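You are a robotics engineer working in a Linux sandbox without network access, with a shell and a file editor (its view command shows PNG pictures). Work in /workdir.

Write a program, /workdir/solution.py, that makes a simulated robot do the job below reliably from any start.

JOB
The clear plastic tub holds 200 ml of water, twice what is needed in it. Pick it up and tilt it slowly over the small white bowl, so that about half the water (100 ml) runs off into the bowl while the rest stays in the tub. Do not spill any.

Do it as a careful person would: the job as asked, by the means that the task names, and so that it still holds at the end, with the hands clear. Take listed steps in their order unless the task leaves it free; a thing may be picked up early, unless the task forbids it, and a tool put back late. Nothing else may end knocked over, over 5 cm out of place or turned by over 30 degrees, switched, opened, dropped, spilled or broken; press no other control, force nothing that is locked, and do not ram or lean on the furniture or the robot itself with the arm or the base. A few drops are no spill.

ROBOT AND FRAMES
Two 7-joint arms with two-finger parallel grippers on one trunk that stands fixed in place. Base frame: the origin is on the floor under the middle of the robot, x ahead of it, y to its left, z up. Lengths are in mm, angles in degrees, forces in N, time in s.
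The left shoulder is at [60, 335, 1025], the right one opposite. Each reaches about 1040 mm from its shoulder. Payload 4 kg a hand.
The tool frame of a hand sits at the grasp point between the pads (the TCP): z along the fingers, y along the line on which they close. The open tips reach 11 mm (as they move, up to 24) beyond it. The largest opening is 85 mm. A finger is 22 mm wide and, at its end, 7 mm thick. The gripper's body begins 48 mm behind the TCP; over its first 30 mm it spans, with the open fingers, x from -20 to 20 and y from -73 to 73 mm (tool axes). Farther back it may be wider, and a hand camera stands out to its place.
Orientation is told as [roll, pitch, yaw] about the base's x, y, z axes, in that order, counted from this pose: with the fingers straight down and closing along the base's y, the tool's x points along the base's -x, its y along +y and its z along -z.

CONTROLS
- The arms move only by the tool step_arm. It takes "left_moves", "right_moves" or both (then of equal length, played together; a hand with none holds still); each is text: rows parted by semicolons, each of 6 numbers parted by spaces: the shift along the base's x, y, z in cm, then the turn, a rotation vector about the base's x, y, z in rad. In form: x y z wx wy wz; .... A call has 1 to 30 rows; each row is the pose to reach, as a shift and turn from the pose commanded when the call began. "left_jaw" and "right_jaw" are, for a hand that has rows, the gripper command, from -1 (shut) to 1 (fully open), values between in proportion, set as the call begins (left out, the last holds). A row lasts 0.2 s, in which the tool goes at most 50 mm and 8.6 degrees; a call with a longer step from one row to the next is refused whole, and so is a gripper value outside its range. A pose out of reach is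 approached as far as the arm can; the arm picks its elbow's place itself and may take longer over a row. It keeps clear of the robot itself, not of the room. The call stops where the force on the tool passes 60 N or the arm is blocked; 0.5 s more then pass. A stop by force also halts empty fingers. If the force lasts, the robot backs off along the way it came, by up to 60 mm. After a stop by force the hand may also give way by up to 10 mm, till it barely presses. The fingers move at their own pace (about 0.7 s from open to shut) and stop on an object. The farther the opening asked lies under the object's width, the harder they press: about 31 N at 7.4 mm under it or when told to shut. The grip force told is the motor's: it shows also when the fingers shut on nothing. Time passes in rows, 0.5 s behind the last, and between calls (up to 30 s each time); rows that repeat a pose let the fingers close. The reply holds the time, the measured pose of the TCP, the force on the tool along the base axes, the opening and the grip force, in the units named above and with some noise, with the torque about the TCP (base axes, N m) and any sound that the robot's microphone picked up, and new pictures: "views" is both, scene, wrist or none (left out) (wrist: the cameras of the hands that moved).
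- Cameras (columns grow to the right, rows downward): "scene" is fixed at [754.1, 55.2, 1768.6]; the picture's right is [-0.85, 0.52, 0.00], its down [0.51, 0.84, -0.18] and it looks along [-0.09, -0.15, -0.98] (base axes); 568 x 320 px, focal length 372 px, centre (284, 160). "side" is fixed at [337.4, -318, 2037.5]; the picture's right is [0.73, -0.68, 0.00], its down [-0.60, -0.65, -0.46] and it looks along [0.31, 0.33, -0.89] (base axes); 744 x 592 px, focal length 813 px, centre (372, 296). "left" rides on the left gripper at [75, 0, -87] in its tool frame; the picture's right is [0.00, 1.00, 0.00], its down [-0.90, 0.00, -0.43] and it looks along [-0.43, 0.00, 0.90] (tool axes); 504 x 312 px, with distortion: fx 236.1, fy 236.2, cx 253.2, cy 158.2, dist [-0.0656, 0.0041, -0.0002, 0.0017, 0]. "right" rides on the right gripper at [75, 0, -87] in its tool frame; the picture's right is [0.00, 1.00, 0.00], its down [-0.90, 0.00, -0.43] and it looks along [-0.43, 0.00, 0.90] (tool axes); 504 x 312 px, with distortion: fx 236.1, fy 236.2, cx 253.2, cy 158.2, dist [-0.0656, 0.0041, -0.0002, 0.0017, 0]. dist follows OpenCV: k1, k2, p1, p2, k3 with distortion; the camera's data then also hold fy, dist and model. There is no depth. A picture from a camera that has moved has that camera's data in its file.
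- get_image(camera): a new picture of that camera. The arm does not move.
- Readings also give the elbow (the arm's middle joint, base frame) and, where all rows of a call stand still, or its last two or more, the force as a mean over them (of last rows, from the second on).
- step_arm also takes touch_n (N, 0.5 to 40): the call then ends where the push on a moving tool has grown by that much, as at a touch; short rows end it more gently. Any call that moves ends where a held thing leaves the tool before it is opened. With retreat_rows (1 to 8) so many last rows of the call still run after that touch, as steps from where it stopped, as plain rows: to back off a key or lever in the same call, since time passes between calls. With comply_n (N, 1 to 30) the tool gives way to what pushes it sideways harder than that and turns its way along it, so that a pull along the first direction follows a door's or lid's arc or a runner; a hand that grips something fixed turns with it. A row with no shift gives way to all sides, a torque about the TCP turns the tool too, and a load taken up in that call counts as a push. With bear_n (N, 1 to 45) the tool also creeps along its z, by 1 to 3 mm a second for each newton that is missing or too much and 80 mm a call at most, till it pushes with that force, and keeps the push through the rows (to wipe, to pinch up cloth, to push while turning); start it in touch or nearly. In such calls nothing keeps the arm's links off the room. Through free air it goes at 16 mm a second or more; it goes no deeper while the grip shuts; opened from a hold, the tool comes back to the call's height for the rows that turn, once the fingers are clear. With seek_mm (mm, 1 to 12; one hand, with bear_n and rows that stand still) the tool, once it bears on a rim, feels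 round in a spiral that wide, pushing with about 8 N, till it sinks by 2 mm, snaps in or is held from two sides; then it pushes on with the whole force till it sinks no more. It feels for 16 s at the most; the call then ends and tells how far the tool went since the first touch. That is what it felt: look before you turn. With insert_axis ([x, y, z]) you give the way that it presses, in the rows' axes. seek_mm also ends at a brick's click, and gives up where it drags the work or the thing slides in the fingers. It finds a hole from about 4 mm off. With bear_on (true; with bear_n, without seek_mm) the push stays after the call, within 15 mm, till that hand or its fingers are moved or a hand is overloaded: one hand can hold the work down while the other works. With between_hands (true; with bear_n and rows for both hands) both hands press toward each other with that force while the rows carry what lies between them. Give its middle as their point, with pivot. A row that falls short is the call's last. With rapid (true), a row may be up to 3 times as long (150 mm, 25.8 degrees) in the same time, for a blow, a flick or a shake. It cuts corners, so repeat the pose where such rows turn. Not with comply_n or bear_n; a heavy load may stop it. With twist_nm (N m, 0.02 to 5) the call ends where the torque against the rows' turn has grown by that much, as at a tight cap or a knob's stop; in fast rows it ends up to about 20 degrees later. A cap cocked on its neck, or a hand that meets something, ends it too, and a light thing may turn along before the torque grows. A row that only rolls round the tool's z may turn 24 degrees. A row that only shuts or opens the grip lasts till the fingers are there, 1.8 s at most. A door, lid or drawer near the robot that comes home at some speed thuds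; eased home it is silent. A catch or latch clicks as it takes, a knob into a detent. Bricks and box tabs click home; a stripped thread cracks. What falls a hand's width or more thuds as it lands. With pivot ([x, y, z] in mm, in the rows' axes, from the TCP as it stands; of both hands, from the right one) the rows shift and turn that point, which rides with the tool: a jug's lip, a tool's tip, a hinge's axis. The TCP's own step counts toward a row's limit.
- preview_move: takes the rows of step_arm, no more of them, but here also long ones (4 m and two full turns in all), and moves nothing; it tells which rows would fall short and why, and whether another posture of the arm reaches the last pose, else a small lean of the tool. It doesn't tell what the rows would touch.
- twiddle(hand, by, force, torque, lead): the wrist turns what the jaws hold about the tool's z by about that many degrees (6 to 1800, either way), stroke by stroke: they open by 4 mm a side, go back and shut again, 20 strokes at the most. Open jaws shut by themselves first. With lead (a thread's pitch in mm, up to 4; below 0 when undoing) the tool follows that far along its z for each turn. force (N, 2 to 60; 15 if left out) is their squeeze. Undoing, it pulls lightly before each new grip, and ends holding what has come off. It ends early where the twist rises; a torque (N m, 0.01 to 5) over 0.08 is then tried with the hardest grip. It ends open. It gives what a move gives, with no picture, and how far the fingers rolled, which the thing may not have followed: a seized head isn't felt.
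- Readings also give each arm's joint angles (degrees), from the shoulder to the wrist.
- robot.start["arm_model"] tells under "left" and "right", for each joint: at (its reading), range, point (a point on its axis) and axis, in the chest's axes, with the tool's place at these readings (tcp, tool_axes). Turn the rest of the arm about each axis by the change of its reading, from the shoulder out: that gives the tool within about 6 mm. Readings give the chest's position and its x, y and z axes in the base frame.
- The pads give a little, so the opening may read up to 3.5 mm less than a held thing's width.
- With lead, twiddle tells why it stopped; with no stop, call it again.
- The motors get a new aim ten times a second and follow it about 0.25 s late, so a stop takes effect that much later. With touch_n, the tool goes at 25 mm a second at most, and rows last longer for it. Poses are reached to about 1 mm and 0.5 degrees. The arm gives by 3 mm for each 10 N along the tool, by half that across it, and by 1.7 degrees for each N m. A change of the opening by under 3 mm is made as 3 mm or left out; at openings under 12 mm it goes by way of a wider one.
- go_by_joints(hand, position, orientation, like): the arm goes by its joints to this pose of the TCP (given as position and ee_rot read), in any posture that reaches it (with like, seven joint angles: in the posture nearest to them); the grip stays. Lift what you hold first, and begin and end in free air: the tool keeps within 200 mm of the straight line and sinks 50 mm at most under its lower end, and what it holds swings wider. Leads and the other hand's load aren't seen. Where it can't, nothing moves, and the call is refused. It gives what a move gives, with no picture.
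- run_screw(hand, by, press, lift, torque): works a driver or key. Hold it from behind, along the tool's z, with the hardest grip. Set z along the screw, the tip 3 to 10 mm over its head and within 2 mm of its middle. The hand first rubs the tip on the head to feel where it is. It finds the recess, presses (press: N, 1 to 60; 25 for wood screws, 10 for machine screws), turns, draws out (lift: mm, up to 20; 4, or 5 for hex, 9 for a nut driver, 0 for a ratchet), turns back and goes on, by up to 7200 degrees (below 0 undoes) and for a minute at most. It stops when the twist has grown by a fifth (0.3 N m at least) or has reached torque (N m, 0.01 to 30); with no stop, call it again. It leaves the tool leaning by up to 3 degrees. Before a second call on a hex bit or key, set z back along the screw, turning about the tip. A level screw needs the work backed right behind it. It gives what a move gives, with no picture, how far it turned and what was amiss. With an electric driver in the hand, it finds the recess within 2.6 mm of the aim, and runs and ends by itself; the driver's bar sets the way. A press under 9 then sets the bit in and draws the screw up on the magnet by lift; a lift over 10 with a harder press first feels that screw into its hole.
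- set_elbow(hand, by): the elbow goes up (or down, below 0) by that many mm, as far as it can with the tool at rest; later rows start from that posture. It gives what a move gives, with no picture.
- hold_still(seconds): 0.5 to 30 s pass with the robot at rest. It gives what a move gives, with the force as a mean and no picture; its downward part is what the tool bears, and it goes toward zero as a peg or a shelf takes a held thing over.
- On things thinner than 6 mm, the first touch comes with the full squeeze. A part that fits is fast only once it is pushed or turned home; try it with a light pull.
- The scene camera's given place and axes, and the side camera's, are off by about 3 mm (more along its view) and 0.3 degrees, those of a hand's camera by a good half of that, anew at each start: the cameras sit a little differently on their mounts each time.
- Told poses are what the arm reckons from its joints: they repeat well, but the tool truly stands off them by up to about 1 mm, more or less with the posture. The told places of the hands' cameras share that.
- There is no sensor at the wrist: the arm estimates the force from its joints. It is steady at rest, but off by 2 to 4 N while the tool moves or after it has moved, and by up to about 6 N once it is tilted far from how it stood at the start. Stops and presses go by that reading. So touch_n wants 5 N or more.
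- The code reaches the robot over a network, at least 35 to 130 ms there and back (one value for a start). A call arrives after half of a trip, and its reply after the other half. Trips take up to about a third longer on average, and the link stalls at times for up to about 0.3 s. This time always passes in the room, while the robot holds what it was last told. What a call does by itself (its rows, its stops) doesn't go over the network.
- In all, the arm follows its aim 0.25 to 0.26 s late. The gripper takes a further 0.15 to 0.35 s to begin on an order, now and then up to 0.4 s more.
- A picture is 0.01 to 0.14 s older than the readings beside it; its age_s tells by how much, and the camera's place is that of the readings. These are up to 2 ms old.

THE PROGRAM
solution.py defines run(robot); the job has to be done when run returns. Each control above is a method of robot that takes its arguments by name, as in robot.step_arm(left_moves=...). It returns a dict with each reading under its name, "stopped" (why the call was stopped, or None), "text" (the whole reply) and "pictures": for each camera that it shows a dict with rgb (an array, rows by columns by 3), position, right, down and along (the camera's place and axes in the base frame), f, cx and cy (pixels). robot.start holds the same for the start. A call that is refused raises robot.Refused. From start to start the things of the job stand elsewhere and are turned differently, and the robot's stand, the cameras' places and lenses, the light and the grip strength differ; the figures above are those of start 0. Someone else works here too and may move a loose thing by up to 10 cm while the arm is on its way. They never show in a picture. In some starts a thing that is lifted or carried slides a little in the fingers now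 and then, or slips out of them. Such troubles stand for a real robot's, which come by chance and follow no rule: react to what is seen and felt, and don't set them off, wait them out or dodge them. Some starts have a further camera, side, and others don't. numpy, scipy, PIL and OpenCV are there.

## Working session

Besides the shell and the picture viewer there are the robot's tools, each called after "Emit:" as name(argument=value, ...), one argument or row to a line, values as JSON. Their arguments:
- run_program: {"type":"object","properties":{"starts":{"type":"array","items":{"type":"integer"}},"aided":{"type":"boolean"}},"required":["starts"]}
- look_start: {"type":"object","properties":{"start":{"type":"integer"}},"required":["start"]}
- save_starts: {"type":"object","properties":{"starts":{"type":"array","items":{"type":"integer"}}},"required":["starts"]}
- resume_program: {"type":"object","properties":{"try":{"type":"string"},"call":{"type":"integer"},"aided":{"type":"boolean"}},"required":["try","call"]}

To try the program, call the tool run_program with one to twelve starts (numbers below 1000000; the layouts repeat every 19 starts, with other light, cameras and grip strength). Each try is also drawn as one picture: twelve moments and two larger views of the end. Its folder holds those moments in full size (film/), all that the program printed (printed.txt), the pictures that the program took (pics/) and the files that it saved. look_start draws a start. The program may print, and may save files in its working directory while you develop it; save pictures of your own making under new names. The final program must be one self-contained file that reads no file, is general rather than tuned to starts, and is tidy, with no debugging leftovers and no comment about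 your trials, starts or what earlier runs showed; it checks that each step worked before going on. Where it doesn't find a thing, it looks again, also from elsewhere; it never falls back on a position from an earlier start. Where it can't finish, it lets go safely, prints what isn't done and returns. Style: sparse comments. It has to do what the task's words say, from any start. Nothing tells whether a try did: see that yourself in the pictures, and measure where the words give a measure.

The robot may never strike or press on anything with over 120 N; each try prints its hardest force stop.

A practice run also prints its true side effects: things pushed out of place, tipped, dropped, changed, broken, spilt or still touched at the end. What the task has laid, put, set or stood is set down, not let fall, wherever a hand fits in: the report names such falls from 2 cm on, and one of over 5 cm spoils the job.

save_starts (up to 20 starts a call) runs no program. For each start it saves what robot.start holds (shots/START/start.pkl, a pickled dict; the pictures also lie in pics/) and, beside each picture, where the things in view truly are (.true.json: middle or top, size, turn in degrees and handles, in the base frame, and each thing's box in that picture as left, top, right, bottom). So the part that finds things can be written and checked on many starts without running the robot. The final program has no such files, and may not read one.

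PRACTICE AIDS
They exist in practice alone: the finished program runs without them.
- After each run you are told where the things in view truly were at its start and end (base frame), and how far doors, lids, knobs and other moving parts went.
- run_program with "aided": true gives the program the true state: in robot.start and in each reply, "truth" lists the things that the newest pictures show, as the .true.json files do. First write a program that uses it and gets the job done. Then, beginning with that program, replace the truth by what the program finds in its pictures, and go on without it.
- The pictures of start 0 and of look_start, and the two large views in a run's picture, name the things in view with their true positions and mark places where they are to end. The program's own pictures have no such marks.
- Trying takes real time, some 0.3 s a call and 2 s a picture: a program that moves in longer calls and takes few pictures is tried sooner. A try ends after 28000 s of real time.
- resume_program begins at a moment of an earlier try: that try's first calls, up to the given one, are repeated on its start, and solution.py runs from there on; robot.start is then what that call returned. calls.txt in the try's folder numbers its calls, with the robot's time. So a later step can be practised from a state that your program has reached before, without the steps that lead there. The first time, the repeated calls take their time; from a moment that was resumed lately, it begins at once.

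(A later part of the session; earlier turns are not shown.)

```bash
cd /workdir && wc -l work/part1.py work/part2.py work/dev.py && cat work/part1.py
```

```text
  225 work/part1.py
  485 work/part2.py
   58 work/dev.py
  768 total
"""Pour half of the water from the clear tub into the white bowl.

The left arm does the job; the right hand's camera watches the bowl.
Lengths are in mm, angles in degrees, volumes in ml.
"""
from dataclasses import dataclass

import cv2
import numpy as np
from scipy.ndimage import gaussian_filter1d, maximum_filter1d
from scipy.spatial.transform import Rotation

TUB_HEIGHT = 134.5
TUB_LINES = ((TUB_HEIGHT, 44.5, 30.3, 18.3), (117.5, 42.8, 29.2, 17.6))  # height, half length, half width, corner
BOWL_RADIUS, BOWL_HEIGHT = 66.0, 41.0
UP = np.array([0.0, 0.0, 1.0])


# ---------------------------------------------------------------- geometry

def turn(axis, degrees):
    return Rotation.from_rotvec(np.radians(degrees) * np.asarray(axis, float)).as_matrix()


def spin(yaw):
    return turn(UP, yaw)


def pose(position=(0, 0, 0), axes=np.eye(3)):
    frame = np.eye(4)
    frame[:3, :3], frame[:3, 3] = axes, position
    return frame


def shifted(frame, by):
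    return pose(by) @ frame


def apply(frame, points):
    return points @ frame[:3, :3].T + frame[:3, 3]


def yaw_of(frame):
    return np.degrees(np.arctan2(frame[1, 0], frame[0, 0]))


def gap(a, b):
    """Distance and angle between two frames."""
    angle = Rotation.from_matrix(a[:3, :3].T @ b[:3, :3]).magnitude()
    return np.linalg.norm(a[:3, 3] - b[:3, 3]), np.degrees(angle)


def outline(z, a, b, r, n=64):
    """Evenly spaced points, counter-clockwise, on a rounded rectangle."""
    t = np.radians(np.arange(0.5, 361))
    x = np.sign(np.cos(t)) * (a - r) + r * np.cos(t)
    y = np.sign(np.sin(t)) * (b - r) + r * np.sin(t)
    s = np.r_[0, np.cumsum(np.hypot(np.diff(x), np.diff(y)))]
    at = np.linspace(0, s[-1], n, endpoint=False)
    return np.c_[np.interp(at, s, x), np.interp(at, s, y), np.full(n, z)]


def grid(*ranges):
    return np.stack(np.meshgrid(*ranges, indexing="ij"), -1).reshape(-1, len(ranges))


# ---------------------------------------------------------------- seeing

def lookup(image, uv):
    uv = np.ascontiguousarray(uv, np.float32)
    return cv2.remap(image, uv, None, cv2.INTER_LINEAR, borderMode=cv2.BORDER_CONSTANT)


class View:
    """A picture with its camera, and its thin bright lines and its edges sorted by direction."""

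    def __init__(self, picture):
        self.cam = picture
        self.place = np.asarray(picture["position"], np.float32)
        self.axes = np.array([picture[k] for k in ("right", "down", "along")], np.float32).T
        self.rgb = np.asarray(picture["rgb"], np.float32)
        self.white = self.rgb.min(2)
        self.white /= np.percentile(self.white, 99.5) + 1
        self.maps = {}

    def project(self, points):
        local = (np.asarray(points, np.float32) - self.place) @ self.axes
        depth = np.maximum(local[..., 2], 1)
        x, y = local[..., 0] / depth, local[..., 1] / depth
        if "dist" in self.cam:
            k1, k2, p1, p2, k3 = map(float, self.cam["dist"])
            r = np.minimum(x * x + y * y, 3)
            g = 1 + r * (k1 + r * (k2 + r * k3))
            x, y = x * g + 2 * p1 * x * y + p2 * (r + 2 * x * x), y * g + 2 * p2 * x * y + p1 * (r + 2 * y * y)
        f = float(self.cam["f"])
        return np.stack([self.cam["cx"] - 0.5 + f * x, self.cam["cy"] - 0.5 + float(self.cam.get("fy", f)) * y], -1)

    def pixels_per_mm(self, point):
        return self.cam["f"] / np.linalg.norm(point - self.place)

    def _layers(self, kind):
        grey = cv2.GaussianBlur(self.white, (0, 0), 0.7)

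        def moved(image, angle, by):
            move = np.float32([[1, 0, -by * np.cos(angle)], [0, 1, -by * np.sin(angle)]])
            return cv2.warpAffine(image, move, image.shape[::-1], borderMode=cv2.BORDER_REPLICATE)

        for along in np.arange(16) * np.pi / 8:
            smooth = (grey + moved(grey, along, 1.5) + moved(grey, along, -1.5)) / 3
            inward = along - np.pi / 2
            if kind == "line":
                rise = sum(np.maximum(smooth - np.maximum(moved(smooth, inward, w), moved(smooth, inward, -w)), 0)
                           for w in (2, 4))
                yield rise / (rise + 0.12)
            else:
                rise = np.maximum(moved(smooth, inward, 1) - moved(smooth, inward, -1), 0)
                yield rise / (rise + 0.2)

    def match(self, kind, curves, slack):
        """Mean response along closed curves (hypotheses x points x 3), within slack pixels."""
        if (kind, 0) not in self.maps:
            self.maps[kind, 0] = np.vstack(list(self._layers(kind)))
        if (kind, slack) not in self.maps:
            disc = cv2.getStructuringElement(cv2.MORPH_ELLIPSE, (2 * slack - 1,) * 2)
            wide = cv2.GaussianBlur(cv2.dilate(self.maps[kind, 0], disc), (0, 0), 0.3 + 0.4 * slack)
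            self.maps[kind, slack] = wide - 0.7 * cv2.blur(wide, (12 + 5 * slack,) * 2)
        uv = self.project(curves)
        step = np.roll(uv, -1, 1) - np.roll(uv, 1, 1)
        layer = np.round(np.arctan2(step[..., 1], step[..., 0]) * (8 / np.pi)) % 16
        height, width = self.white.shape
        seen = (uv.min(-1) > 1) & (uv[..., 0] < width - 2) & (uv[..., 1] < height - 2)
        uv[..., 1] += layer * height
        return (lookup(self.maps[kind, slack], uv) * seen).mean(1)


def in_parts(score, guesses):
    return np.concatenate([score(guesses[i:i + 8000]) for i in range(0, len(guesses), 8000)])


def climb(score, guess, spread, rounds=8, crowd=500):
    """Cross-entropy search for the nearest high score."""
    random = np.random.default_rng(0)
    best = mean = np.asarray(guess, float)
    cover = np.diag(np.square(spread, dtype=float))
    for _ in range(rounds):
        tries = np.vstack([best, random.multivariate_normal(mean, cover, crowd)])
        elite = tries[np.argsort(-score(tries))[:crowd // 12]]
        best, mean = elite[0], elite.mean(0)
        cover = 0.25 * cover + 0.9 * np.cov(elite.T)
    return best


def peaks(guesses, scores, apart, count):
    scores, found = scores.copy(), []
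    for _ in range(count):
        found.append(guesses[np.argmax(scores)])
        scores[np.linalg.norm(guesses[:, :2] - found[-1][:2], axis=1) < apart] = -np.inf
    return found


def slack_for(view, point, mm):
    return int(np.clip(round(mm * view.pixels_per_mm(point)), 1, 12)) if mm else 0


def bowl_score(views, middles, mm, near):
    """How well a white disc with its rim at each of these middles fits the views."""
    rim = outline(0, BOWL_RADIUS, BOWL_RADIUS, BOWL_RADIUS, 24 if mm > 3 else 72)
    inside = np.vstack([outline(-3, r, r, r, 8) for r in (25, 52)])
    total = 0
    for view in views:
        edge = view.match("edge", middles[:, None] + rim, slack_for(view, near, mm))
        white = np.sort(lookup(view.white, view.project(middles[:, None] + inside)), 1)[:, 2]
        total = total + edge * np.clip((white - 0.3) / 0.3, 0, 1)
    return total / len(views)


def fit_bowl(views, guess, free_height):
    for mm in (3, 0):
        spread = (mm + 1) * np.array([1, 1, 1.5 if free_height else 1e-6])
        guess = climb(lambda m: bowl_score(views, m, mm, guess), guess, spread, 6, 300)
    return guess, bowl_score(views, guess[None], 0, guess)[0]


def search_bowl(views, xs, ys, zs):
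    """The middle of the bowl's rim and its score."""
    guesses = grid(xs, ys, zs)
    scores = in_parts(lambda m: bowl_score(views, m, 7, guesses.mean(0)), guesses)
    return max((fit_bowl(views, g, len(zs) > 1) for g in peaks(guesses, scores, 30, 3)), key=lambda f: f[1])


def tub_score(views, base, moves, mm, points=64):
    """How well the rim and the ledge fit, with the tub moved from base by each shift and turn (its own axes)."""
    pivot = UP * TUB_HEIGHT
    axes = (base[:3, :3] @ Rotation.from_rotvec(np.radians(moves[:, 3:])).as_matrix()).astype(np.float32)
    middles = apply(base, moves[:, :3] + pivot).astype(np.float32)
    total = 0
    for line in TUB_LINES:
        curves = (outline(*line, points) - pivot).astype(np.float32) @ axes.transpose(0, 2, 1) + middles[:, None]
        for view in views:
            total = total + view.match("line", curves, slack_for(view, apply(base, pivot), mm))
    return total / (2 * len(views))


def moved_tub(base, move):
    pivot = UP * TUB_HEIGHT
    return base @ pose(pivot + move[:3], Rotation.from_rotvec(np.radians(move[3:])).as_matrix()) @ pose(-pivot)


def fit_tub(views, tub, spread):
    """Refines the tub's frame (origin under its foot, x along its length); spread is per unit of slack."""
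    for mm in (2.5, 1, 0):
        move = climb(lambda m: tub_score(views, tub, m, mm), np.zeros(6), np.multiply(spread, mm + 0.4) + 1e-6)
        tub = moved_tub(tub, move)
    return tub, tub_score(views, tub, np.zeros((1, 6)), 0, 160)[0]


def search_tub(views, around, reach):
    """The frame of the upright tub within reach of a point on the counter, and its score."""
    base = pose(around)
    steps = np.arange(-reach, reach + 1, 5.0)
    moves = grid(steps, steps, [0], [0], [0], np.arange(-90, 90, 10))
    moves = moves[np.hypot(moves[:, 0], moves[:, 1]) <= reach]
    scores = in_parts(lambda m: tub_score(views, base, m, 3, 28), moves)
    fits = [fit_tub(views, moved_tub(base, m), (1, 1, 0, 0, 0, 2)) for m in peaks(moves, scores, 12, 5)]
    return max(fits, key=lambda f: f[1])
```

```bash
cd /workdir && cat work/part2.py
```

```text
def inner_wall(z):
    """Half length, half width and corner radius inside the tub."""
    a = np.interp(z, (0, 117, 118, TUB_HEIGHT), (39.4, 42.0, 43.3, 43.7))
    return a, a - 13.7, 16.0


def water_level(view, tub):
    """Height of the waterline in the upright tub, or None where it does not stand out."""
    heights = np.arange(6, 85, 0.25)
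    rings = np.array([outline(z, *inner_wall(z), 96) for z in heights])
    ring = rings[len(rings) // 2, :, :2]
    outward = (np.roll(ring, -1, 0) - np.roll(ring, 1, 0)) @ [[0, -1], [1, 0]]
    sight = apply(np.linalg.inv(tub), view.place)[:2] - ring
    facing = (outward * sight).sum(1) / np.linalg.norm(outward, axis=1) / np.linalg.norm(sight, axis=1)
    red, green, blue = np.log(lookup(view.rgb, view.project(apply(tub, rings))) + 8).transpose(2, 0, 1)

    def fall(strip, blur):
        slope = -2.5 * blur * gaussian_filter1d(strip, blur, axis=0, order=1)
        return np.mean(slope / (abs(slope) + 0.06), 1)

    # Below the line, the far wall is more cyan and the near wall is brighter.
    score = fall((green + blue - 2 * red)[:, facing < -0.5], 4) + 0.6 * fall(green[:, facing > 0.7], 4)
    best = np.argmax(score)
    rival = score[abs(heights - heights[best]) > 4].max()
    return heights[best] if score[best] > 0.4 and score[best] > 1.25 * rival else None


# ---------------------------------------------------------------- water

STATED_ML, WANTED_ML, GOOD_WITHIN_ML = 200.0, 100.0, 10.0
FLOOR = 1.0
LIP_HEAD = 2.5  # surface tension holds the water this far above the lip
CORNER = 30.0  # the tub tilts about a line this far off its length, so that one corner leads
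LIP = np.array([26.2 + 18.3 * np.sin(np.radians(CORNER)), -12.0 - 18.3 * np.cos(np.radians(CORNER)), TUB_HEIGHT])


def inner_cells():
    cells = grid(np.arange(-44.25, 45, 1.5), np.arange(-30.75, 31, 1.5), np.arange(FLOOR + 0.75, TUB_HEIGHT, 1.5))
    a, b, r = inner_wall(cells[:, 2])
    return cells[np.hypot(np.maximum(abs(cells[:, 0]) - a + r, 0), np.maximum(abs(cells[:, 1]) - b + r, 0)) < r]


CELLS = inner_cells()


def volume_below(level, up=UP):
    return np.clip((level - CELLS @ up) / 1.5 + 0.5, 0, 1).sum() * 1.5 ** 3 / 1000


def tilted(yaw, tilt):
    return spin(yaw) @ turn(spin(CORNER)[:, 0], tilt)


def volume_kept(axes):
    """The most that the tub holds when turned like this."""
    rim = outline(TUB_HEIGHT, *inner_wall(TUB_HEIGHT))
    return volume_below((rim @ axes[2]).min() + LIP_HEAD, axes[2])


def tilt_keeping(volume):
    tilts = np.arange(86.0, 40, -1)
    return np.interp(volume, [volume_kept(tilted(0, t)) for t in tilts], tilts)


# ---------------------------------------------------------------- arms

TOOL_DOWN = np.diag([-1.0, 1.0, -1.0])
TUB_SKIN = np.vstack([outline(z, 41 + z / 38, 27.3 + z / 45, 17, 32) for z in np.linspace(0, TUB_HEIGHT, 18)])
HAND_SKIN = np.vstack(
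    [grid([-x, x], [-y, 0, y], [z]) for x, y, z in
     ((11, 38, 22), (11, 39, 5), (11, 42, -12), (14, 58, -25), (20, 66, -38), (20, 72, -52), (20, 72, -80))]
    + [outline(z, 47, 47, 47, 12) for z in (-100, -140, -190)] + [grid([100], [-30, 30], [-70, -115, -170])])


class Trouble(Exception):
    pass


def hand(position, yaw, pitch):
    """Tool frame with the camera on top and the fingers along yaw, pitched down."""
    return pose(position, spin(yaw) @ turn((0, 1, 0), pitch) @ np.array([[0, 0, 1.0], [0, -1, 0], [1, 0, 0]]))


def backed(frame, by):
    return frame @ pose((0, 0, -by))


def eased(n):
    """n fractions up to 1 that start and end gently."""
    speed = np.minimum(np.minimum(np.arange(n) + 1, n - np.arange(n)), 3)
    return np.cumsum(speed) / speed.sum()


def between(start, end, mm, degrees):
    far, angle = gap(start, end)
    twist = Rotation.from_matrix(end[:3, :3] @ start[:3, :3].T).as_rotvec()
    rows = int(np.ceil(max(far / mm, angle / degrees, 0.1)))
    return [pose(start[:3, 3] + t * (end[:3, 3] - start[:3, 3]),
                 Rotation.from_rotvec(t * twist).as_matrix() @ start[:3, :3]) for t in eased(rows + 2 * (rows > 1))]


class Arm:
    def __init__(self, robot, side):
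        self.robot, self.side = robot, side
        model = robot.start["arm_model"][side]
        shoulder, elbow, wrist = np.array(model["point"])[[1, 3, 5]]
        self.shoulder = shoulder @ np.array(robot.start["chest axes"]) + robot.start["chest position"]
        self.length = np.linalg.norm(elbow - shoulder) + np.linalg.norm(wrist - elbow)
        self.hand_length = np.linalg.norm(wrist - model["tcp"])
        self.read(robot.start)

    def read(self, reply):
        axes = Rotation.from_euler("xyz", reply[self.side + "_ee_rot"], degrees=True).as_matrix() @ TOOL_DOWN
        self.frame = pose(reply[self.side + "_position"], axes)
        self.width = reply[self.side + "_gripper_width"]

    def spare(self, frame):
        """Reach left over at this tool frame."""
        return self.length - 12 - np.linalg.norm(backed(frame, self.hand_length)[:3, 3] - self.shoulder)

    def follow(self, frames, opening=None, **options):
        """True if the tool got to the last frame."""
        if opening is not None:
            options[self.side + "_jaw"] = float(opening / 42.5 - 1)
        for part in np.array_split(np.array(frames), int(np.ceil(len(frames) / 30))):
            shifts = (part[:, :3, 3] - self.frame[:3, 3]) / 10
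            turns = Rotation.from_matrix(part[:, :3, :3] @ self.frame[:3, :3].T).as_rotvec()
            rows = "; ".join(" ".join(f"{x:.5f}" for x in row) for row in np.hstack([shifts, turns]))
            reply = self.robot.step_arm(**{self.side + "_moves": rows}, **options)
            self.read(reply)
            far, angle = gap(self.frame, part[-1])
            if reply["stopped"] or far > 5 or angle > 3:
                return False
        return True

    def move(self, frame, mm=30, degrees=6, **options):
        return self.follow(between(self.frame, frame, mm, degrees), **options)

    def grip(self, opening):
        self.follow([self.frame] * 5, opening)

    def wait(self, seconds):
        self.read(self.robot.hold_still(seconds=seconds))

    def travel(self, frame):
        """A move in free air that may need another posture."""
        if gap(self.frame, frame)[1] < 90 and self.move(frame):
            return True
        angles = Rotation.from_matrix(frame[:3, :3] @ TOOL_DOWN).as_euler("xyz", degrees=True)
        try:
            self.read(self.robot.go_by_joints(hand=self.side, position=frame[:3, 3].tolist(), orientation=angles.tolist()))
        except self.robot.Refused:
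            return False
        return gap(self.frame, frame)[0] < 10

    def view(self):
        return View(self.robot.get_image(camera=self.side)["pictures"][self.side])


# ---------------------------------------------------------------- the job

BOWL_FOUND, TUB_FOUND, TUB_STILL_THERE = 0.35, 0.28, 0.15
SEARCH_SPACE = np.arange(550, 1101, 8.0), np.arange(-500, 501, 8.0), np.arange(740, 941, 16.0)
GRIP_YAWS = -56, 40
CARRY_HEIGHT = 18.0
UPRIGHT = (1, 1, 1.2, 0, 0, 1.5)
LOOSE = (0.7, 0.5, 0.7, 0.4, 0.6, 0.4)


class Job:
    def __init__(self, robot):
        self.robot = robot
        self.arm, self.watcher = Arm(robot, "left"), Arm(robot, "right")
        self.fixed = [name for name in ("scene", "side") if name in robot.start["pictures"]]
        self.bowl = self.tub = self.counter = None
        self.held = None  # the tub's frame in the tool's, while it is gripped
        self.bias = self.home = None
        self.at_first = self.water = None

    # ---- finding things

    def fixed_views(self):
        return [View(self.robot.get_image(camera=name)["pictures"][name]) for name in self.fixed]

    def watch(self, spot):
        self.watcher.travel(hand(spot + (-125, -210, 245), 55, 25))

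    def survey(self):
        """Finds the bowl, the counter's height and the tub, looking from other places if need be."""
        middle, score = search_bowl(self.fixed_views(), *SEARCH_SPACE)
        ahead = np.array([axis.mean() for axis in SEARCH_SPACE])
        first = np.r_[middle[:2], max(middle[2] - BOWL_HEIGHT, ahead[2] - BOWL_HEIGHT)] if score > BOWL_FOUND else ahead
        for spot in (first, first + (-40, 130, 0), first + (-40, -130, 0), ahead + (0, 0, 60)):
            self.watch(spot)
            self.arm.travel(hand(spot + (-130, 130, 290), -15, 50))
            views = [self.arm.view(), self.watcher.view()]
            self.bowl, score = search_bowl(views, *SEARCH_SPACE)
            if score < BOWL_FOUND:
                continue
            foot = self.bowl - UP * BOWL_HEIGHT
            tub, score = search_tub(views[:1], foot, 380)
            if score > TUB_FOUND - 0.04:
                self.tub, self.counter = tub, foot[2]
                if np.linalg.norm(foot - spot) > 60:
                    self.watch(foot)
                return
        raise Trouble("the tub and the bowl were not both found")

    def track_bowl(self):
        """Looks for the bowl again; returns how far it has moved."""
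        steps = np.arange(-160, 161, 5.0)
        for views in (lambda: [self.watcher.view()], self.fixed_views, lambda: [self.arm.view()]):
            middle, score = search_bowl(views(), self.bowl[0] + steps, self.bowl[1] + steps, self.bowl[2:])
            if score > BOWL_FOUND:
                moved, self.bowl = np.linalg.norm(middle - self.bowl), middle
                return moved
        raise Trouble("the bowl is out of sight")

    def look_down(self):
        """Finds the standing tub from above."""
        for _ in range(5):
            foot = np.r_[self.tub[:2, 3], self.counter]
            self.arm.travel(hand(foot + (-80, 20, 220), -15, 50))
            view = self.arm.view()
            tub, score = search_tub([view], foot, 130)
            if score < TUB_FOUND:
                self.survey()
                continue
            self.tub = tub
            if np.linalg.norm(tub[:3, 3] - foot) < 30:
                return view
        raise Trouble("the tub is not seen standing")

    def confirm(self, earlier=()):
        """Refines the tub's place from where the hand is; returns the view, or None if the tub has gone."""
        view = self.arm.view()
        tub, score = fit_tub([view], self.tub, UPRIGHT)
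        far, angle = gap(tub, self.tub)
        if score < TUB_STILL_THERE or far > 9 or angle > 6:
            return None
        self.tub = fit_tub([view, *earlier], tub, UPRIGHT)[0] if earlier else tub
        return view

    # ---- turning a tub that stands crosswise

    def grip_frame(self, foot, yaw):
        return hand(foot + spin(yaw) @ (-10, 0, 70), yaw, 15)

    def grip_yaw(self, tub):
        """The yaw nearest to the tub's length from which it can be gripped, and how far off that is."""
        along = (yaw_of(tub) + 100) % 180 - 100
        for off in sorted(range(-60, 61), key=abs):
            if GRIP_YAWS[0] <= along + off <= GRIP_YAWS[1] and self.arm.spare(self.grip_frame(tub[:3, 3], along + off)) > 0:
                return along + off, abs(off)
        return along, 90

    def plan_turn(self):
        """The pinch on an end wall (in the tub's frame), the turn and the pull that bring the tub into line."""
        foot = self.tub[:3, 3]
        inward = np.r_[(self.arm.shoulder - foot)[:2], 0]
        inward /= np.linalg.norm(inward)
        across = 90 if (self.tub[:3, 1] @ inward) < 0 else -90
        plans = []
        for end, skew in grid([-1, 1], [0, -8, 8, -16, 16]):
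            tips = spin(across) @ (12, 43.7 * end, TUB_HEIGHT - 11)
            first, pinch = (backed(hand(tips, across + s, 38), 24) for s in (skew, 0))
            if self.arm.spare(shifted(self.tub @ first, UP * 45)) < 0:
                continue
            for angle, pull in grid(np.arange(-110, 111, 5), [0, 20, 40]):
                after = pose(foot + pull * inward, spin(angle) @ self.tub[:3, :3])
                spare = self.arm.spare(shifted(after @ pinch, UP * 45))
                if spare > 0 and abs((yaw_of(after) + across + 180) % 360 - 180) < 66:
                    yaw, off = self.grip_yaw(after)
                    edge = max(0, GRIP_YAWS[0] + 12 - yaw, yaw - GRIP_YAWS[1] + 12)
                    spare = min(spare, self.arm.spare(self.grip_frame(after[:3, 3], yaw)))
                    cost = 6 * off + 3 * abs(skew) + 2 * pull + edge + 0.2 * abs(angle) + 0.5 * max(0, 25 - spare)
                    plans.append((cost, off, first, angle, pull * inward))
        return min(plans, key=lambda plan: plan[0])[1:] if plans else None

    def turn_tub(self, pinch, angle, pull, from_above):
        if self.arm.move(shifted(self.tub @ pinch, UP * 45), opening=26) and self.confirm([from_above]):
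            if self.arm.move(self.tub @ pinch, mm=6, touch_n=10):
                self.arm.grip(0)
                if 1 < self.arm.width < 12:
                    lifted = shifted(self.tub, UP * 3)
                    after = pose(lifted[:3, 3] + pull, spin(angle) @ lifted[:3, :3])
                    if self.arm.follow([f @ pinch for f in [lifted] * 2 + between(lifted, after, 4, 2.5)]):
                        self.arm.move(shifted(self.arm.frame, UP * -3))
                    self.tub = pose(after[:3, 3] - UP * 3, after[:3, :3])
                self.arm.grip(26)
            self.arm.move(shifted(self.arm.frame, UP * 45), mm=10)
        self.arm.move(backed(self.arm.frame, 40))

    # ---- taking and putting back

    def back_off(self):
        self.arm.move(backed(self.arm.frame, 100), mm=15)
        self.arm.move(shifted(self.arm.frame, UP * 100))

    def gauge(self, view):
        level = water_level(view, self.tub)
        if level is not None:
            self.water = volume_below(level)
        return level is not None

    def take(self):
        """Grips the tub across its narrow side, looking again at each stage of the way in."""
        def grip():
            return self.grip_frame(self.tub[:3, 3], self.grip_yaw(self.tub)[0])

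        if not (self.arm.move(shifted(backed(grip(), 115), UP * 95), opening=85) and self.confirm()):
            return False
        view = self.arm.move(backed(grip(), 80), mm=20) and self.confirm()
        if view:
            self.gauge(view)
            view = self.arm.move(grip(), mm=8) and self.confirm()
        if view:
            # The tub is known to be upright here, which calibrates how it is seen in the hand.
            if (self.tub[:3, 0] @ self.arm.frame[:3, 2]) < 0:
                self.tub = self.tub @ pose(axes=spin(180))
            self.bias = np.linalg.inv(fit_tub([view], self.tub, LOOSE)[0]) @ self.tub
            self.arm.grip(0)
            if 53 < self.arm.width < 62:
                self.home = pose(self.tub[:3, 3], spin(yaw_of(self.arm.frame[:, [2]])))
                self.held = np.linalg.inv(self.arm.frame) @ self.home
                return True
            self.arm.grip(85)
        self.back_off()
        return False

    def check_hold(self):
        """Updates where the tub sits in the fingers; returns the view."""
        if self.arm.width < 50:
            self.held = None
            raise Slipped
        view = self.arm.view()
        expected = self.arm.frame @ self.held @ np.linalg.inv(self.bias)
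        tub, score = fit_tub([view], expected, LOOSE)
        slides = grid(np.arange(-20, 21, 2.0), [0], np.arange(-32, 9, 2.0), [0], np.arange(-12, 13, 2.0), [0])
        slide = slides[np.argmax(tub_score([view], expected, slides, 1.5))]
        other, other_score = fit_tub([view], moved_tub(expected, slide), LOOSE)
        if other_score > score + 0.02:
            tub, score = other, other_score
        if score > TUB_STILL_THERE:
            self.held = np.linalg.inv(self.arm.frame) @ tub @ self.bias
        return view

    def cleared(self, tubs):
        """These frames of the tub, each at the least height where it and the hand clear counter and bowl."""
        skin = np.vstack([TUB_SKIN, apply(np.linalg.inv(self.held), HAND_SKIN)])
        heights = []
        for tub in tubs:
            points = apply(tub, skin)
            outside = np.maximum(np.linalg.norm(points[:, :2] - self.bowl[:2], axis=1) - BOWL_RADIUS - 8, 0)
            ground = np.maximum(self.bowl[2] + 13 - 2 * outside, self.home[2, 3] + CARRY_HEIGHT)
            heights.append(tub[2, 3] + (ground - points[:, 2]).max())
        heights = np.maximum(heights, gaussian_filter1d(maximum_filter1d(heights, 3), 1.0, mode="nearest"))
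        return [shifted(tub, UP * (z - tub[2, 3])) for tub, z in zip(tubs, heights)]

    def carry(self, tubs):
        """Takes the held tub through these frames."""
        frames = [tub @ np.linalg.inv(self.held) for tub in tubs]
        arrived = self.arm.follow(between(self.arm.frame, frames[0], 6, 1.5) + frames[1:])
        if self.arm.width < 50:
            self.held = None
            raise Slipped
        if not arrived:
            raise Trouble("the arm was stopped with the tub in hand")

    def carry_to(self, tub):
        now = self.arm.frame @ self.held
        self.carry(self.cleared([now] + between(now, tub, 12, 3)))

    def put_back(self):
        self.track_bowl()
        away = self.home[:2, 3] - self.bowl[:2]
        crowded = max(0, BOWL_RADIUS + 55 - np.linalg.norm(away))
        self.home = shifted(self.home, np.r_[away / np.linalg.norm(away) * crowded, 0])
        self.carry_to(self.home)
        self.check_hold()
        self.set_down(self.home)

    def set_down(self, place):
        self.arm.move(shifted(place, UP * -0.5) @ np.linalg.inv(self.held), mm=4, degrees=1.5, touch_n=9)
        self.tub, self.held = place, None
        self.arm.grip(85)

    # ---- pouring

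    def pouring(self, yaw, tilt):
        """The tub's frame at this tilt: first beside the bowl, then with its lip just short of the middle."""
        short = np.interp(tilt, (0, 45), (BOWL_RADIUS + 28, 12))
        axes = tilted(yaw, tilt)
        return pose(self.bowl + spin(yaw + CORNER) @ (0, short, 0) - axes @ LIP, axes)

    def pouring_yaw(self):
        def spare(yaw):
            tubs = self.cleared([self.pouring(yaw, tilt) for tilt in range(0, 81, 10)])
            return min(self.arm.spare(tub @ np.linalg.inv(self.held)) for tub in tubs)
        return max(range(-55, -9, 5), key=lambda yaw: min(spare(yaw), 25) - 0.2 * abs(yaw + 25))

    def tilt(self, yaw, start, end, rate):
        tilts = start + (end - start) * eased(int(abs(end - start) / rate * 5) + 2)
        self.carry(self.cleared([self.pouring(yaw, tilt) for tilt in tilts]))

    def pour(self, keep):
        """Tilts the tub over the bowl until it can hold no more than keep, and rights it again."""
        self.track_bowl()
        yaw = self.pouring_yaw()
        self.carry_to(self.pouring(yaw, 0))
        self.check_hold()
        if self.track_bowl() > 8:
            return
        last = tilt_keeping(keep)
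        tilt = min(tilt_keeping(self.water), last) - 7
        self.tilt(yaw, 0, tilt, 12)
        for end in (last - 7, last - 1.5, last):
            self.check_hold()
            if self.track_bowl() > 12:
                break
            if end > tilt:
                self.tilt(yaw, tilt, end, 1.6)
                tilt = end
        else:
            self.arm.wait(3)
        self.check_hold()
        self.water = min(self.water, volume_kept((self.arm.frame @ self.held)[:3, :3]))
        self.tilt(yaw, tilt, 0, 12)
        self.check_hold()

    # ---- all of it

    def do(self):
        self.survey()
        for _ in range(10):
            from_above = self.look_down()
            off = self.grip_yaw(self.tub)[1]
            plan = self.plan_turn() if off > 4 else None
            if plan and plan[0] < off:
                self.turn_tub(*plan[1:], from_above)
                continue
            if off > 15:
                raise Trouble("the tub is out of reach")
            if not self.take():
                continue
            self.water = self.water or STATED_ML
            self.at_first = self.at_first or self.water
            keep = self.at_first - (WANTED_ML + self.at_first / 2) / 2
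            try:
                self.carry_to(self.home)
                self.check_hold()
                for _ in range(4):
                    if self.water > keep + GOOD_WITHIN_ML:
                        self.pour(keep)
                self.put_back()
            except Slipped:
                self.tub = pose(np.r_[self.arm.frame[:2, 3], self.counter])
                self.arm.grip(85)
                self.back_off()
                continue
            self.arm.move(backed(self.arm.frame, 80), mm=12)
            self.arm.wait(1)
            view = self.confirm()
            if view:
                self.gauge(view)
            self.arm.move(shifted(backed(self.arm.frame, 35), UP * 95))
            if self.water < keep + GOOD_WITHIN_ML:
                self.look_down()
                print(f"Poured about {self.at_first - self.water:.0f} ml; about {self.water:.0f} ml stay in the tub.")
                return
        raise Trouble("too many attempts")


class Slipped(Exception):
    pass


def run(robot):
    job = Job(robot)
    try:
        job.do()
    except (Trouble, robot.Refused) as trouble:
        print("Not done:", trouble)
```

```bash
cd /workdir && cat work/dev.py; cat work/tile.py; cat work/cam.py; ls runs
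```

```text
# ================= development wrapper
import pickle, traceback, os
np.set_printoptions(precision=1, suppress=True, linewidth=200)
_LOG = []
_LAST = {}
def _d(t):
    return '%s y%.1f t%.1f' % (t[:3, 3] + t[:3, 2] * 67, yaw_of(t), np.degrees(np.arccos(min(1, t[2, 2]))))
def _wrap(cls, name, show):
    f = getattr(cls, name) if cls else globals()[name]
    def g(*a, **k):
        r = f(*a, **k)
        print('%5.1f %s: %s' % (_LAST.get('t', 0), name, show(a, r)), flush=True)
        return r
    setattr(cls, name, g) if cls else globals().__setitem__(name, g)
def _tr():
    t = _LAST.get('tub'); return ' TRUE %s y%s t%s' % (t['centre'], t['yaw'], t['tilt']) if t else ''
def _hold(a, r):
    j = a[0]; t = j.arm.frame @ j.held
    _LOG.append(('hold', r.cam, j.arm.frame, j.held, j.bias))
    h = j.held; raw = t @ np.linalg.inv(j.bias)
    return '%s sc%.2f inhand %s %s kept%.0f' % (_d(t), tub_score([r], raw, np.zeros((1, 6)), 0)[0], np.linalg.inv(h)[:3, 3], Rotation.from_matrix(h[:3, :3] @ hand((0, 0, 0), 0, 15)[:3, :3]).as_rotvec(degrees=True), volume_kept(t[:3, :3])) + _tr()
def _conf(a, r):
    if r: _LOG.append(('confirm', r.cam, a[0].tub))
    return ('%s sc%.2f' % (_d(a[0].tub), tub_score([r], a[0].tub, np.zeros((1, 6)), 0)[0]) if r else 'GONE') + _tr()
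_wrap(None, 'search_bowl', lambda a, r: '%s %.2f' % r)
_wrap(None, 'search_tub', lambda a, r: '%s %.2f' % (_d(r[0]), r[1]) + _tr())
_wrap(None, 'water_level', lambda a, r: '%s %s' % (r, r and round(volume_below(r))))
_wrap(Job, 'confirm', _conf)
_wrap(Job, 'check_hold', _hold)
_wrap(Job, 'plan_turn', lambda a, r: r and (r[0], r[1][:3, 3], r[2], r[3]))
_wrap(Job, 'pouring_yaw', lambda a, r: r)
_wrap(Arm, 'grip', lambda a, r: (a[1], a[0].width))
class _Spy:
    def __init__(s, r): s.r = r; s.start = r.start; s.Refused = r.Refused
    def __getattr__(s, n):
        def f(**k):
            o = getattr(s.r, n)(**k)
            if 'time_s' in o:
                _LAST['t'] = o['time_s']
                ex = [l for l in o['text'].split('\n') if not l.startswith(('left', 'right', 'chest', 'time'))]
                if o['stopped'] or ex: print('   !!', o['time_s'], n, o['stopped'], ex)
                _LOG.append(('move', {a: b for a, b in o.items() if a not in ('pictures', 'truth', 'text')}))
            for t in o.get('truth', []):
                if t['name'] == 'food tub': _LAST['tub'] = t
            return o
        return f
_run = run
_tilt = Job.tilt
def run(robot):
    _init = Job.__init__
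    def init(s, r): _init(s, r); _LAST['job'] = s
    Job.__init__ = init
    try:
        _run(_Spy(robot))
    finally:
        pickle.dump(_LOG, open('log.pkl', 'wb'))
import sys,cv2,numpy as np,os
out=sys.argv[1];cols=int(sys.argv[2]);sc=float(sys.argv[3]);fs=sys.argv[4:]
ims=[]
for f in fs:
    im=cv2.imread(f)
    h=int(312*sc);w=int(504*sc)
    k=min(h/im.shape[0],w/im.shape[1])
    im=cv2.resize(im,None,fx=k,fy=k,interpolation=cv2.INTER_CUBIC if k>1 else cv2.INTER_AREA)
    o=np.zeros((h,w,3),np.uint8);o[:im.shape[0],:im.shape[1]]=im[:h,:w]
    cv2.putText(o,os.path.basename(f)[:-4],(4,14),0,0.5,(0,255,255),1);ims.append(o)
while len(ims)%cols:ims.append(np.zeros_like(ims[0]))
cv2.imwrite(out,np.vstack([np.hstack(ims[i:i+cols]) for i in range(0,len(ims),cols)]))
import numpy as np,cv2,json
def load(f):
    d=json.load(open(f[:-4]+'.json'));d={k:(np.array(v) if isinstance(v,list) else v) for k,v in d.items()}
    d['rgb']=cv2.imread(f)[:,:,::-1].copy();return d
def proj(c,P):
    d=np.asarray(P,float)-c['position']
    z=d@c['along'];x=d@c['right']/z;y=d@c['down']/z
    if 'dist' in c:
        k1,k2,p1,p2,k3=c['dist'];r=x*x+y*y;g=1+k1*r+k2*r*r+k3*r**3
        x,y=x*g+2*p1*x*y+p2*(r+2*x*x),y*g+p1*(r+2*y*y)+2*p2*x*y
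    return np.stack([c['cx']+c['f']*x,c['cy']+c.get('fy',c['f'])*y],-1)
def rrect(a,b,r,n=12):
    P=[]
    for k,(sx,sy) in enumerate(((1,1),(-1,1),(-1,-1),(1,-1))):
        t=np.linspace(0,np.pi/2,n)+k*np.pi/2
        P.append(np.c_[sx*(a-r)+r*np.cos(t),sy*(b-r)+r*np.sin(t)])
    return np.vstack(P)
def place(P,z,x,y,yaw):
    c,s=np.cos(np.radians(yaw)),np.sin(np.radians(yaw))
    return np.c_[x+c*P[:,0]-s*P[:,1],y+s*P[:,0]+c*P[:,1],np.full(len(P),z)]
def zoom(c,box,k,curves=(),gain=1):
    l,t,r,b=box
    im=cv2.resize(c['rgb'][t:b,l:r],None,fx=k,fy=k,interpolation=cv2.INTER_CUBIC)[:,:,::-1].copy()
    for P,col in curves:
        u=(proj(c,P)-[l,t]+0.5)*k-0.5
        cv2.polylines(im,[np.round(u*16).astype(np.int32)],True,col,1,cv2.LINE_AA,4)
    return im
002_start1
003_start1
004_start1
005_start0
005_start6
005_start9
006_start19
006_start20
006_start21
006_start22
006_start23
006_start24
006_start25
006_start26
006_start27
006_start28
006_start29
006_start30
```

Emit:
run_program(
  starts=[1],
  aided=true,
)

```text
start 1: the program ran to its end; ended at 490 s after 289 calls; force stops 0; side effects: none; picture: runs/007_start1/film.png
truly, at the start (base frame, mm): food tub middle [879.0, 89.0, 867.0], turned 173.0 degrees; small bowl middle [888.0, -36.0, 821.0], turned 98.0 degrees
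truly, at the end (base frame, mm): food tub middle [881.0, 88.0, 867.0], turned 168.0 degrees; small bowl middle [888.0, -36.0, 821.0], turned 98.0 degrees; cup peg middle [992.0, 198.0, 886.0], turned -90.0 degrees; vacuum flask middle [1073.0, 209.0, 967.0], turned 153.0 degrees; flask cap middle [1080.0, 153.0, 849.0], turned -90.0 degrees; deep plate middle [1111.0, 5.0, 941.0], turned -86.0 degrees; dish rack middle [1120.0, 82.0, 903.0], turned -90.0 degrees; deep plate middle [1150.0, 6.0, 943.0], turned -87.0 degrees; drip tray middle [1110.0, 80.0, 817.0], turned -90.0 degrees; top sink drawer middle [964.0, 80.0, 666.0], slid to 0.0 (shut 0.0, open 340.0); heater spout middle [1170.0, -217.0, 940.0], turned to 0.0 degrees (shut 0.0, open 16.0); bottle brush middle [1201.0, 242.0, 914.0], turned -22.0 degrees; drip tray spout middle [1102.0, -110.0, 805.0], turned to -0.0 degrees (shut -30.0, open 30.0)
truly, parts that move: heater spout turns from 0 (shut) to 16 (open) degrees: 0 at the start, 0 to 0 on the way, 0 at the end; drip tray spout turns from -30 (shut) to 30 (open) degrees: -0 at the start, -0 to -0 on the way, -0 at the end; top sink drawer slides from 0 (shut) to 340 (open) mm: 0 at the start, 0 to 0 on the way, 0 at the end; right burner knob turns from 0 (shut) to 150 (open) degrees: 0 at the start, 0 to 0 on the way, 0 at the end; middle sink drawer slides from 0 (shut) to 340 (open) mm: 0 at the start, 0 to 0 on the way, 0 at the end

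408.0 confirm: [879.1  88.3 868. ] y-11.7 t0.0 sc0.34 TRUE [881.0, 88.0, 867.0] y169.0 t0
408.0 water_level: 30.0 113
412.4 search_tub: [881.6  88.4 864.9] y-10.1 t0.0 0.53 TRUE [881.0, 88.0, 867.0] y169.0 t0
415.7 confirm: [880.6  88.  866.3] y-11.1 t0.0 sc0.40 TRUE [881.0, 88.0, 867.0] y169.0 t0
418.2 confirm: GONE TRUE [881.0, 88.0, 867.0] y169.0 t0
425.3 search_tub: [881.6  88.6 864.9] y-10.5 t0.0 0.54 TRUE [881.0, 88.0, 867.0] y169.0 t0
428.7 confirm: [880.6  88.5 867.2] y-10.6 t0.0 sc0.40 TRUE [881.0, 88.0, 867.0] y169.0 t0
431.2 confirm: [878.9  88.6 868. ] y-11.4 t0.0 sc0.31 TRUE [881.0, 88.0, 867.0] y169.0 t0
431.2 water_level: 30.25 114
434.5 confirm: [879.5  88.6 867.7] y-10.4 t0.0 sc0.40 TRUE [881.0, 88.0, 867.0] y169.0 t0
437.2 grip: (0, 58.0)
439.1 check_hold: [880.3  89.7 885.3] y-10.5 t0.3 sc0.37 inhand [-11.3  -0.2  70.9] [ 1.  -0.3 -0.1] kept572 TRUE [881.0, 89.0, 886.0] y169.0 t0
439.1 search_bowl: [890.  -38.3 838.9] 0.61
439.1 pouring_yaw: -25
443.1 check_hold: [860.7  95.9 886. ] y-24.6 t0.3 sc0.42 inhand [-10.8  -0.4  70.1] [ 1.4 -0.5 -0.1] kept572 TRUE [862.0, 94.0, 886.0] y155.0 t0
443.1 search_bowl: [889.9 -38.5 838.9] 0.61
450.5 check_hold: [866.8  46.9 887.8] y-15.4 t61.9 sc0.40 inhand [-11.3  -0.7  68. ] [ 1.1  6.4 -0.1] kept254 TRUE [868.0, 46.0, 886.0] y164.0 t61
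450.5 search_bowl: [890.  -38.6 838.9] 0.60
454.0 check_hold: [865.4  49.7 887.5] y-8.3 t66.3 sc0.40 inhand [-11.4  -0.7  67.9] [ 0.5  6.5 -0. ] kept192 TRUE [866.0, 49.0, 886.0] y171.0 t66
454.0 search_bowl: [890.  -38.5 838.9] 0.60
459.2 check_hold: [866.3  49.9 888.5] y-4.9 t72.1 sc0.38 inhand [-11.6  -0.9  67.9] [1.1 6.5 0.1] kept118 TRUE [867.0, 49.0, 887.0] y175.0 t71
459.2 search_bowl: [890.  -38.7 838.9] 0.59
465.5 check_hold: [865.4  47.3 889. ] y-4.9 t72.9 sc0.37 inhand [-11.6  -0.5  67.8] [ 0.3  6.5 -0.1] kept106 TRUE [866.0, 47.0, 888.0] y175.0 t73
473.6 check_hold: [860.6  96.  885.7] y-24.2 t0.2 sc0.43 inhand [-11.3   0.   67.6] [ 0.9  6.2 -0.3] kept572 TRUE [862.0, 95.0, 886.0] y155.0 t0
473.6 search_bowl: [889.9 -38.5 838.9] 0.61
476.5 check_hold: [880.3  88.1 885.8] y-11.6 t0.6 sc0.38 inhand [-11.4  -0.2  67.9] [ 0.5  6.3 -0.3] kept572 TRUE [882.0, 87.0, 886.0] y168.0 t1
481.2 grip: (85, 84.8)
485.3 confirm: [879.9  88.3 868. ] y-12.7 t0.0 sc0.37 TRUE [881.0, 88.0, 867.0] y168.0 t0
485.3 water_level: 29.75 112
489.6 search_tub: [881.9  88.5 864.9] y-11.5 t0.0 0.54 TRUE [881.0, 88.0, 867.0] y168.0 t0
Poured about 92 ml; about 112 ml stay in the tub.
```

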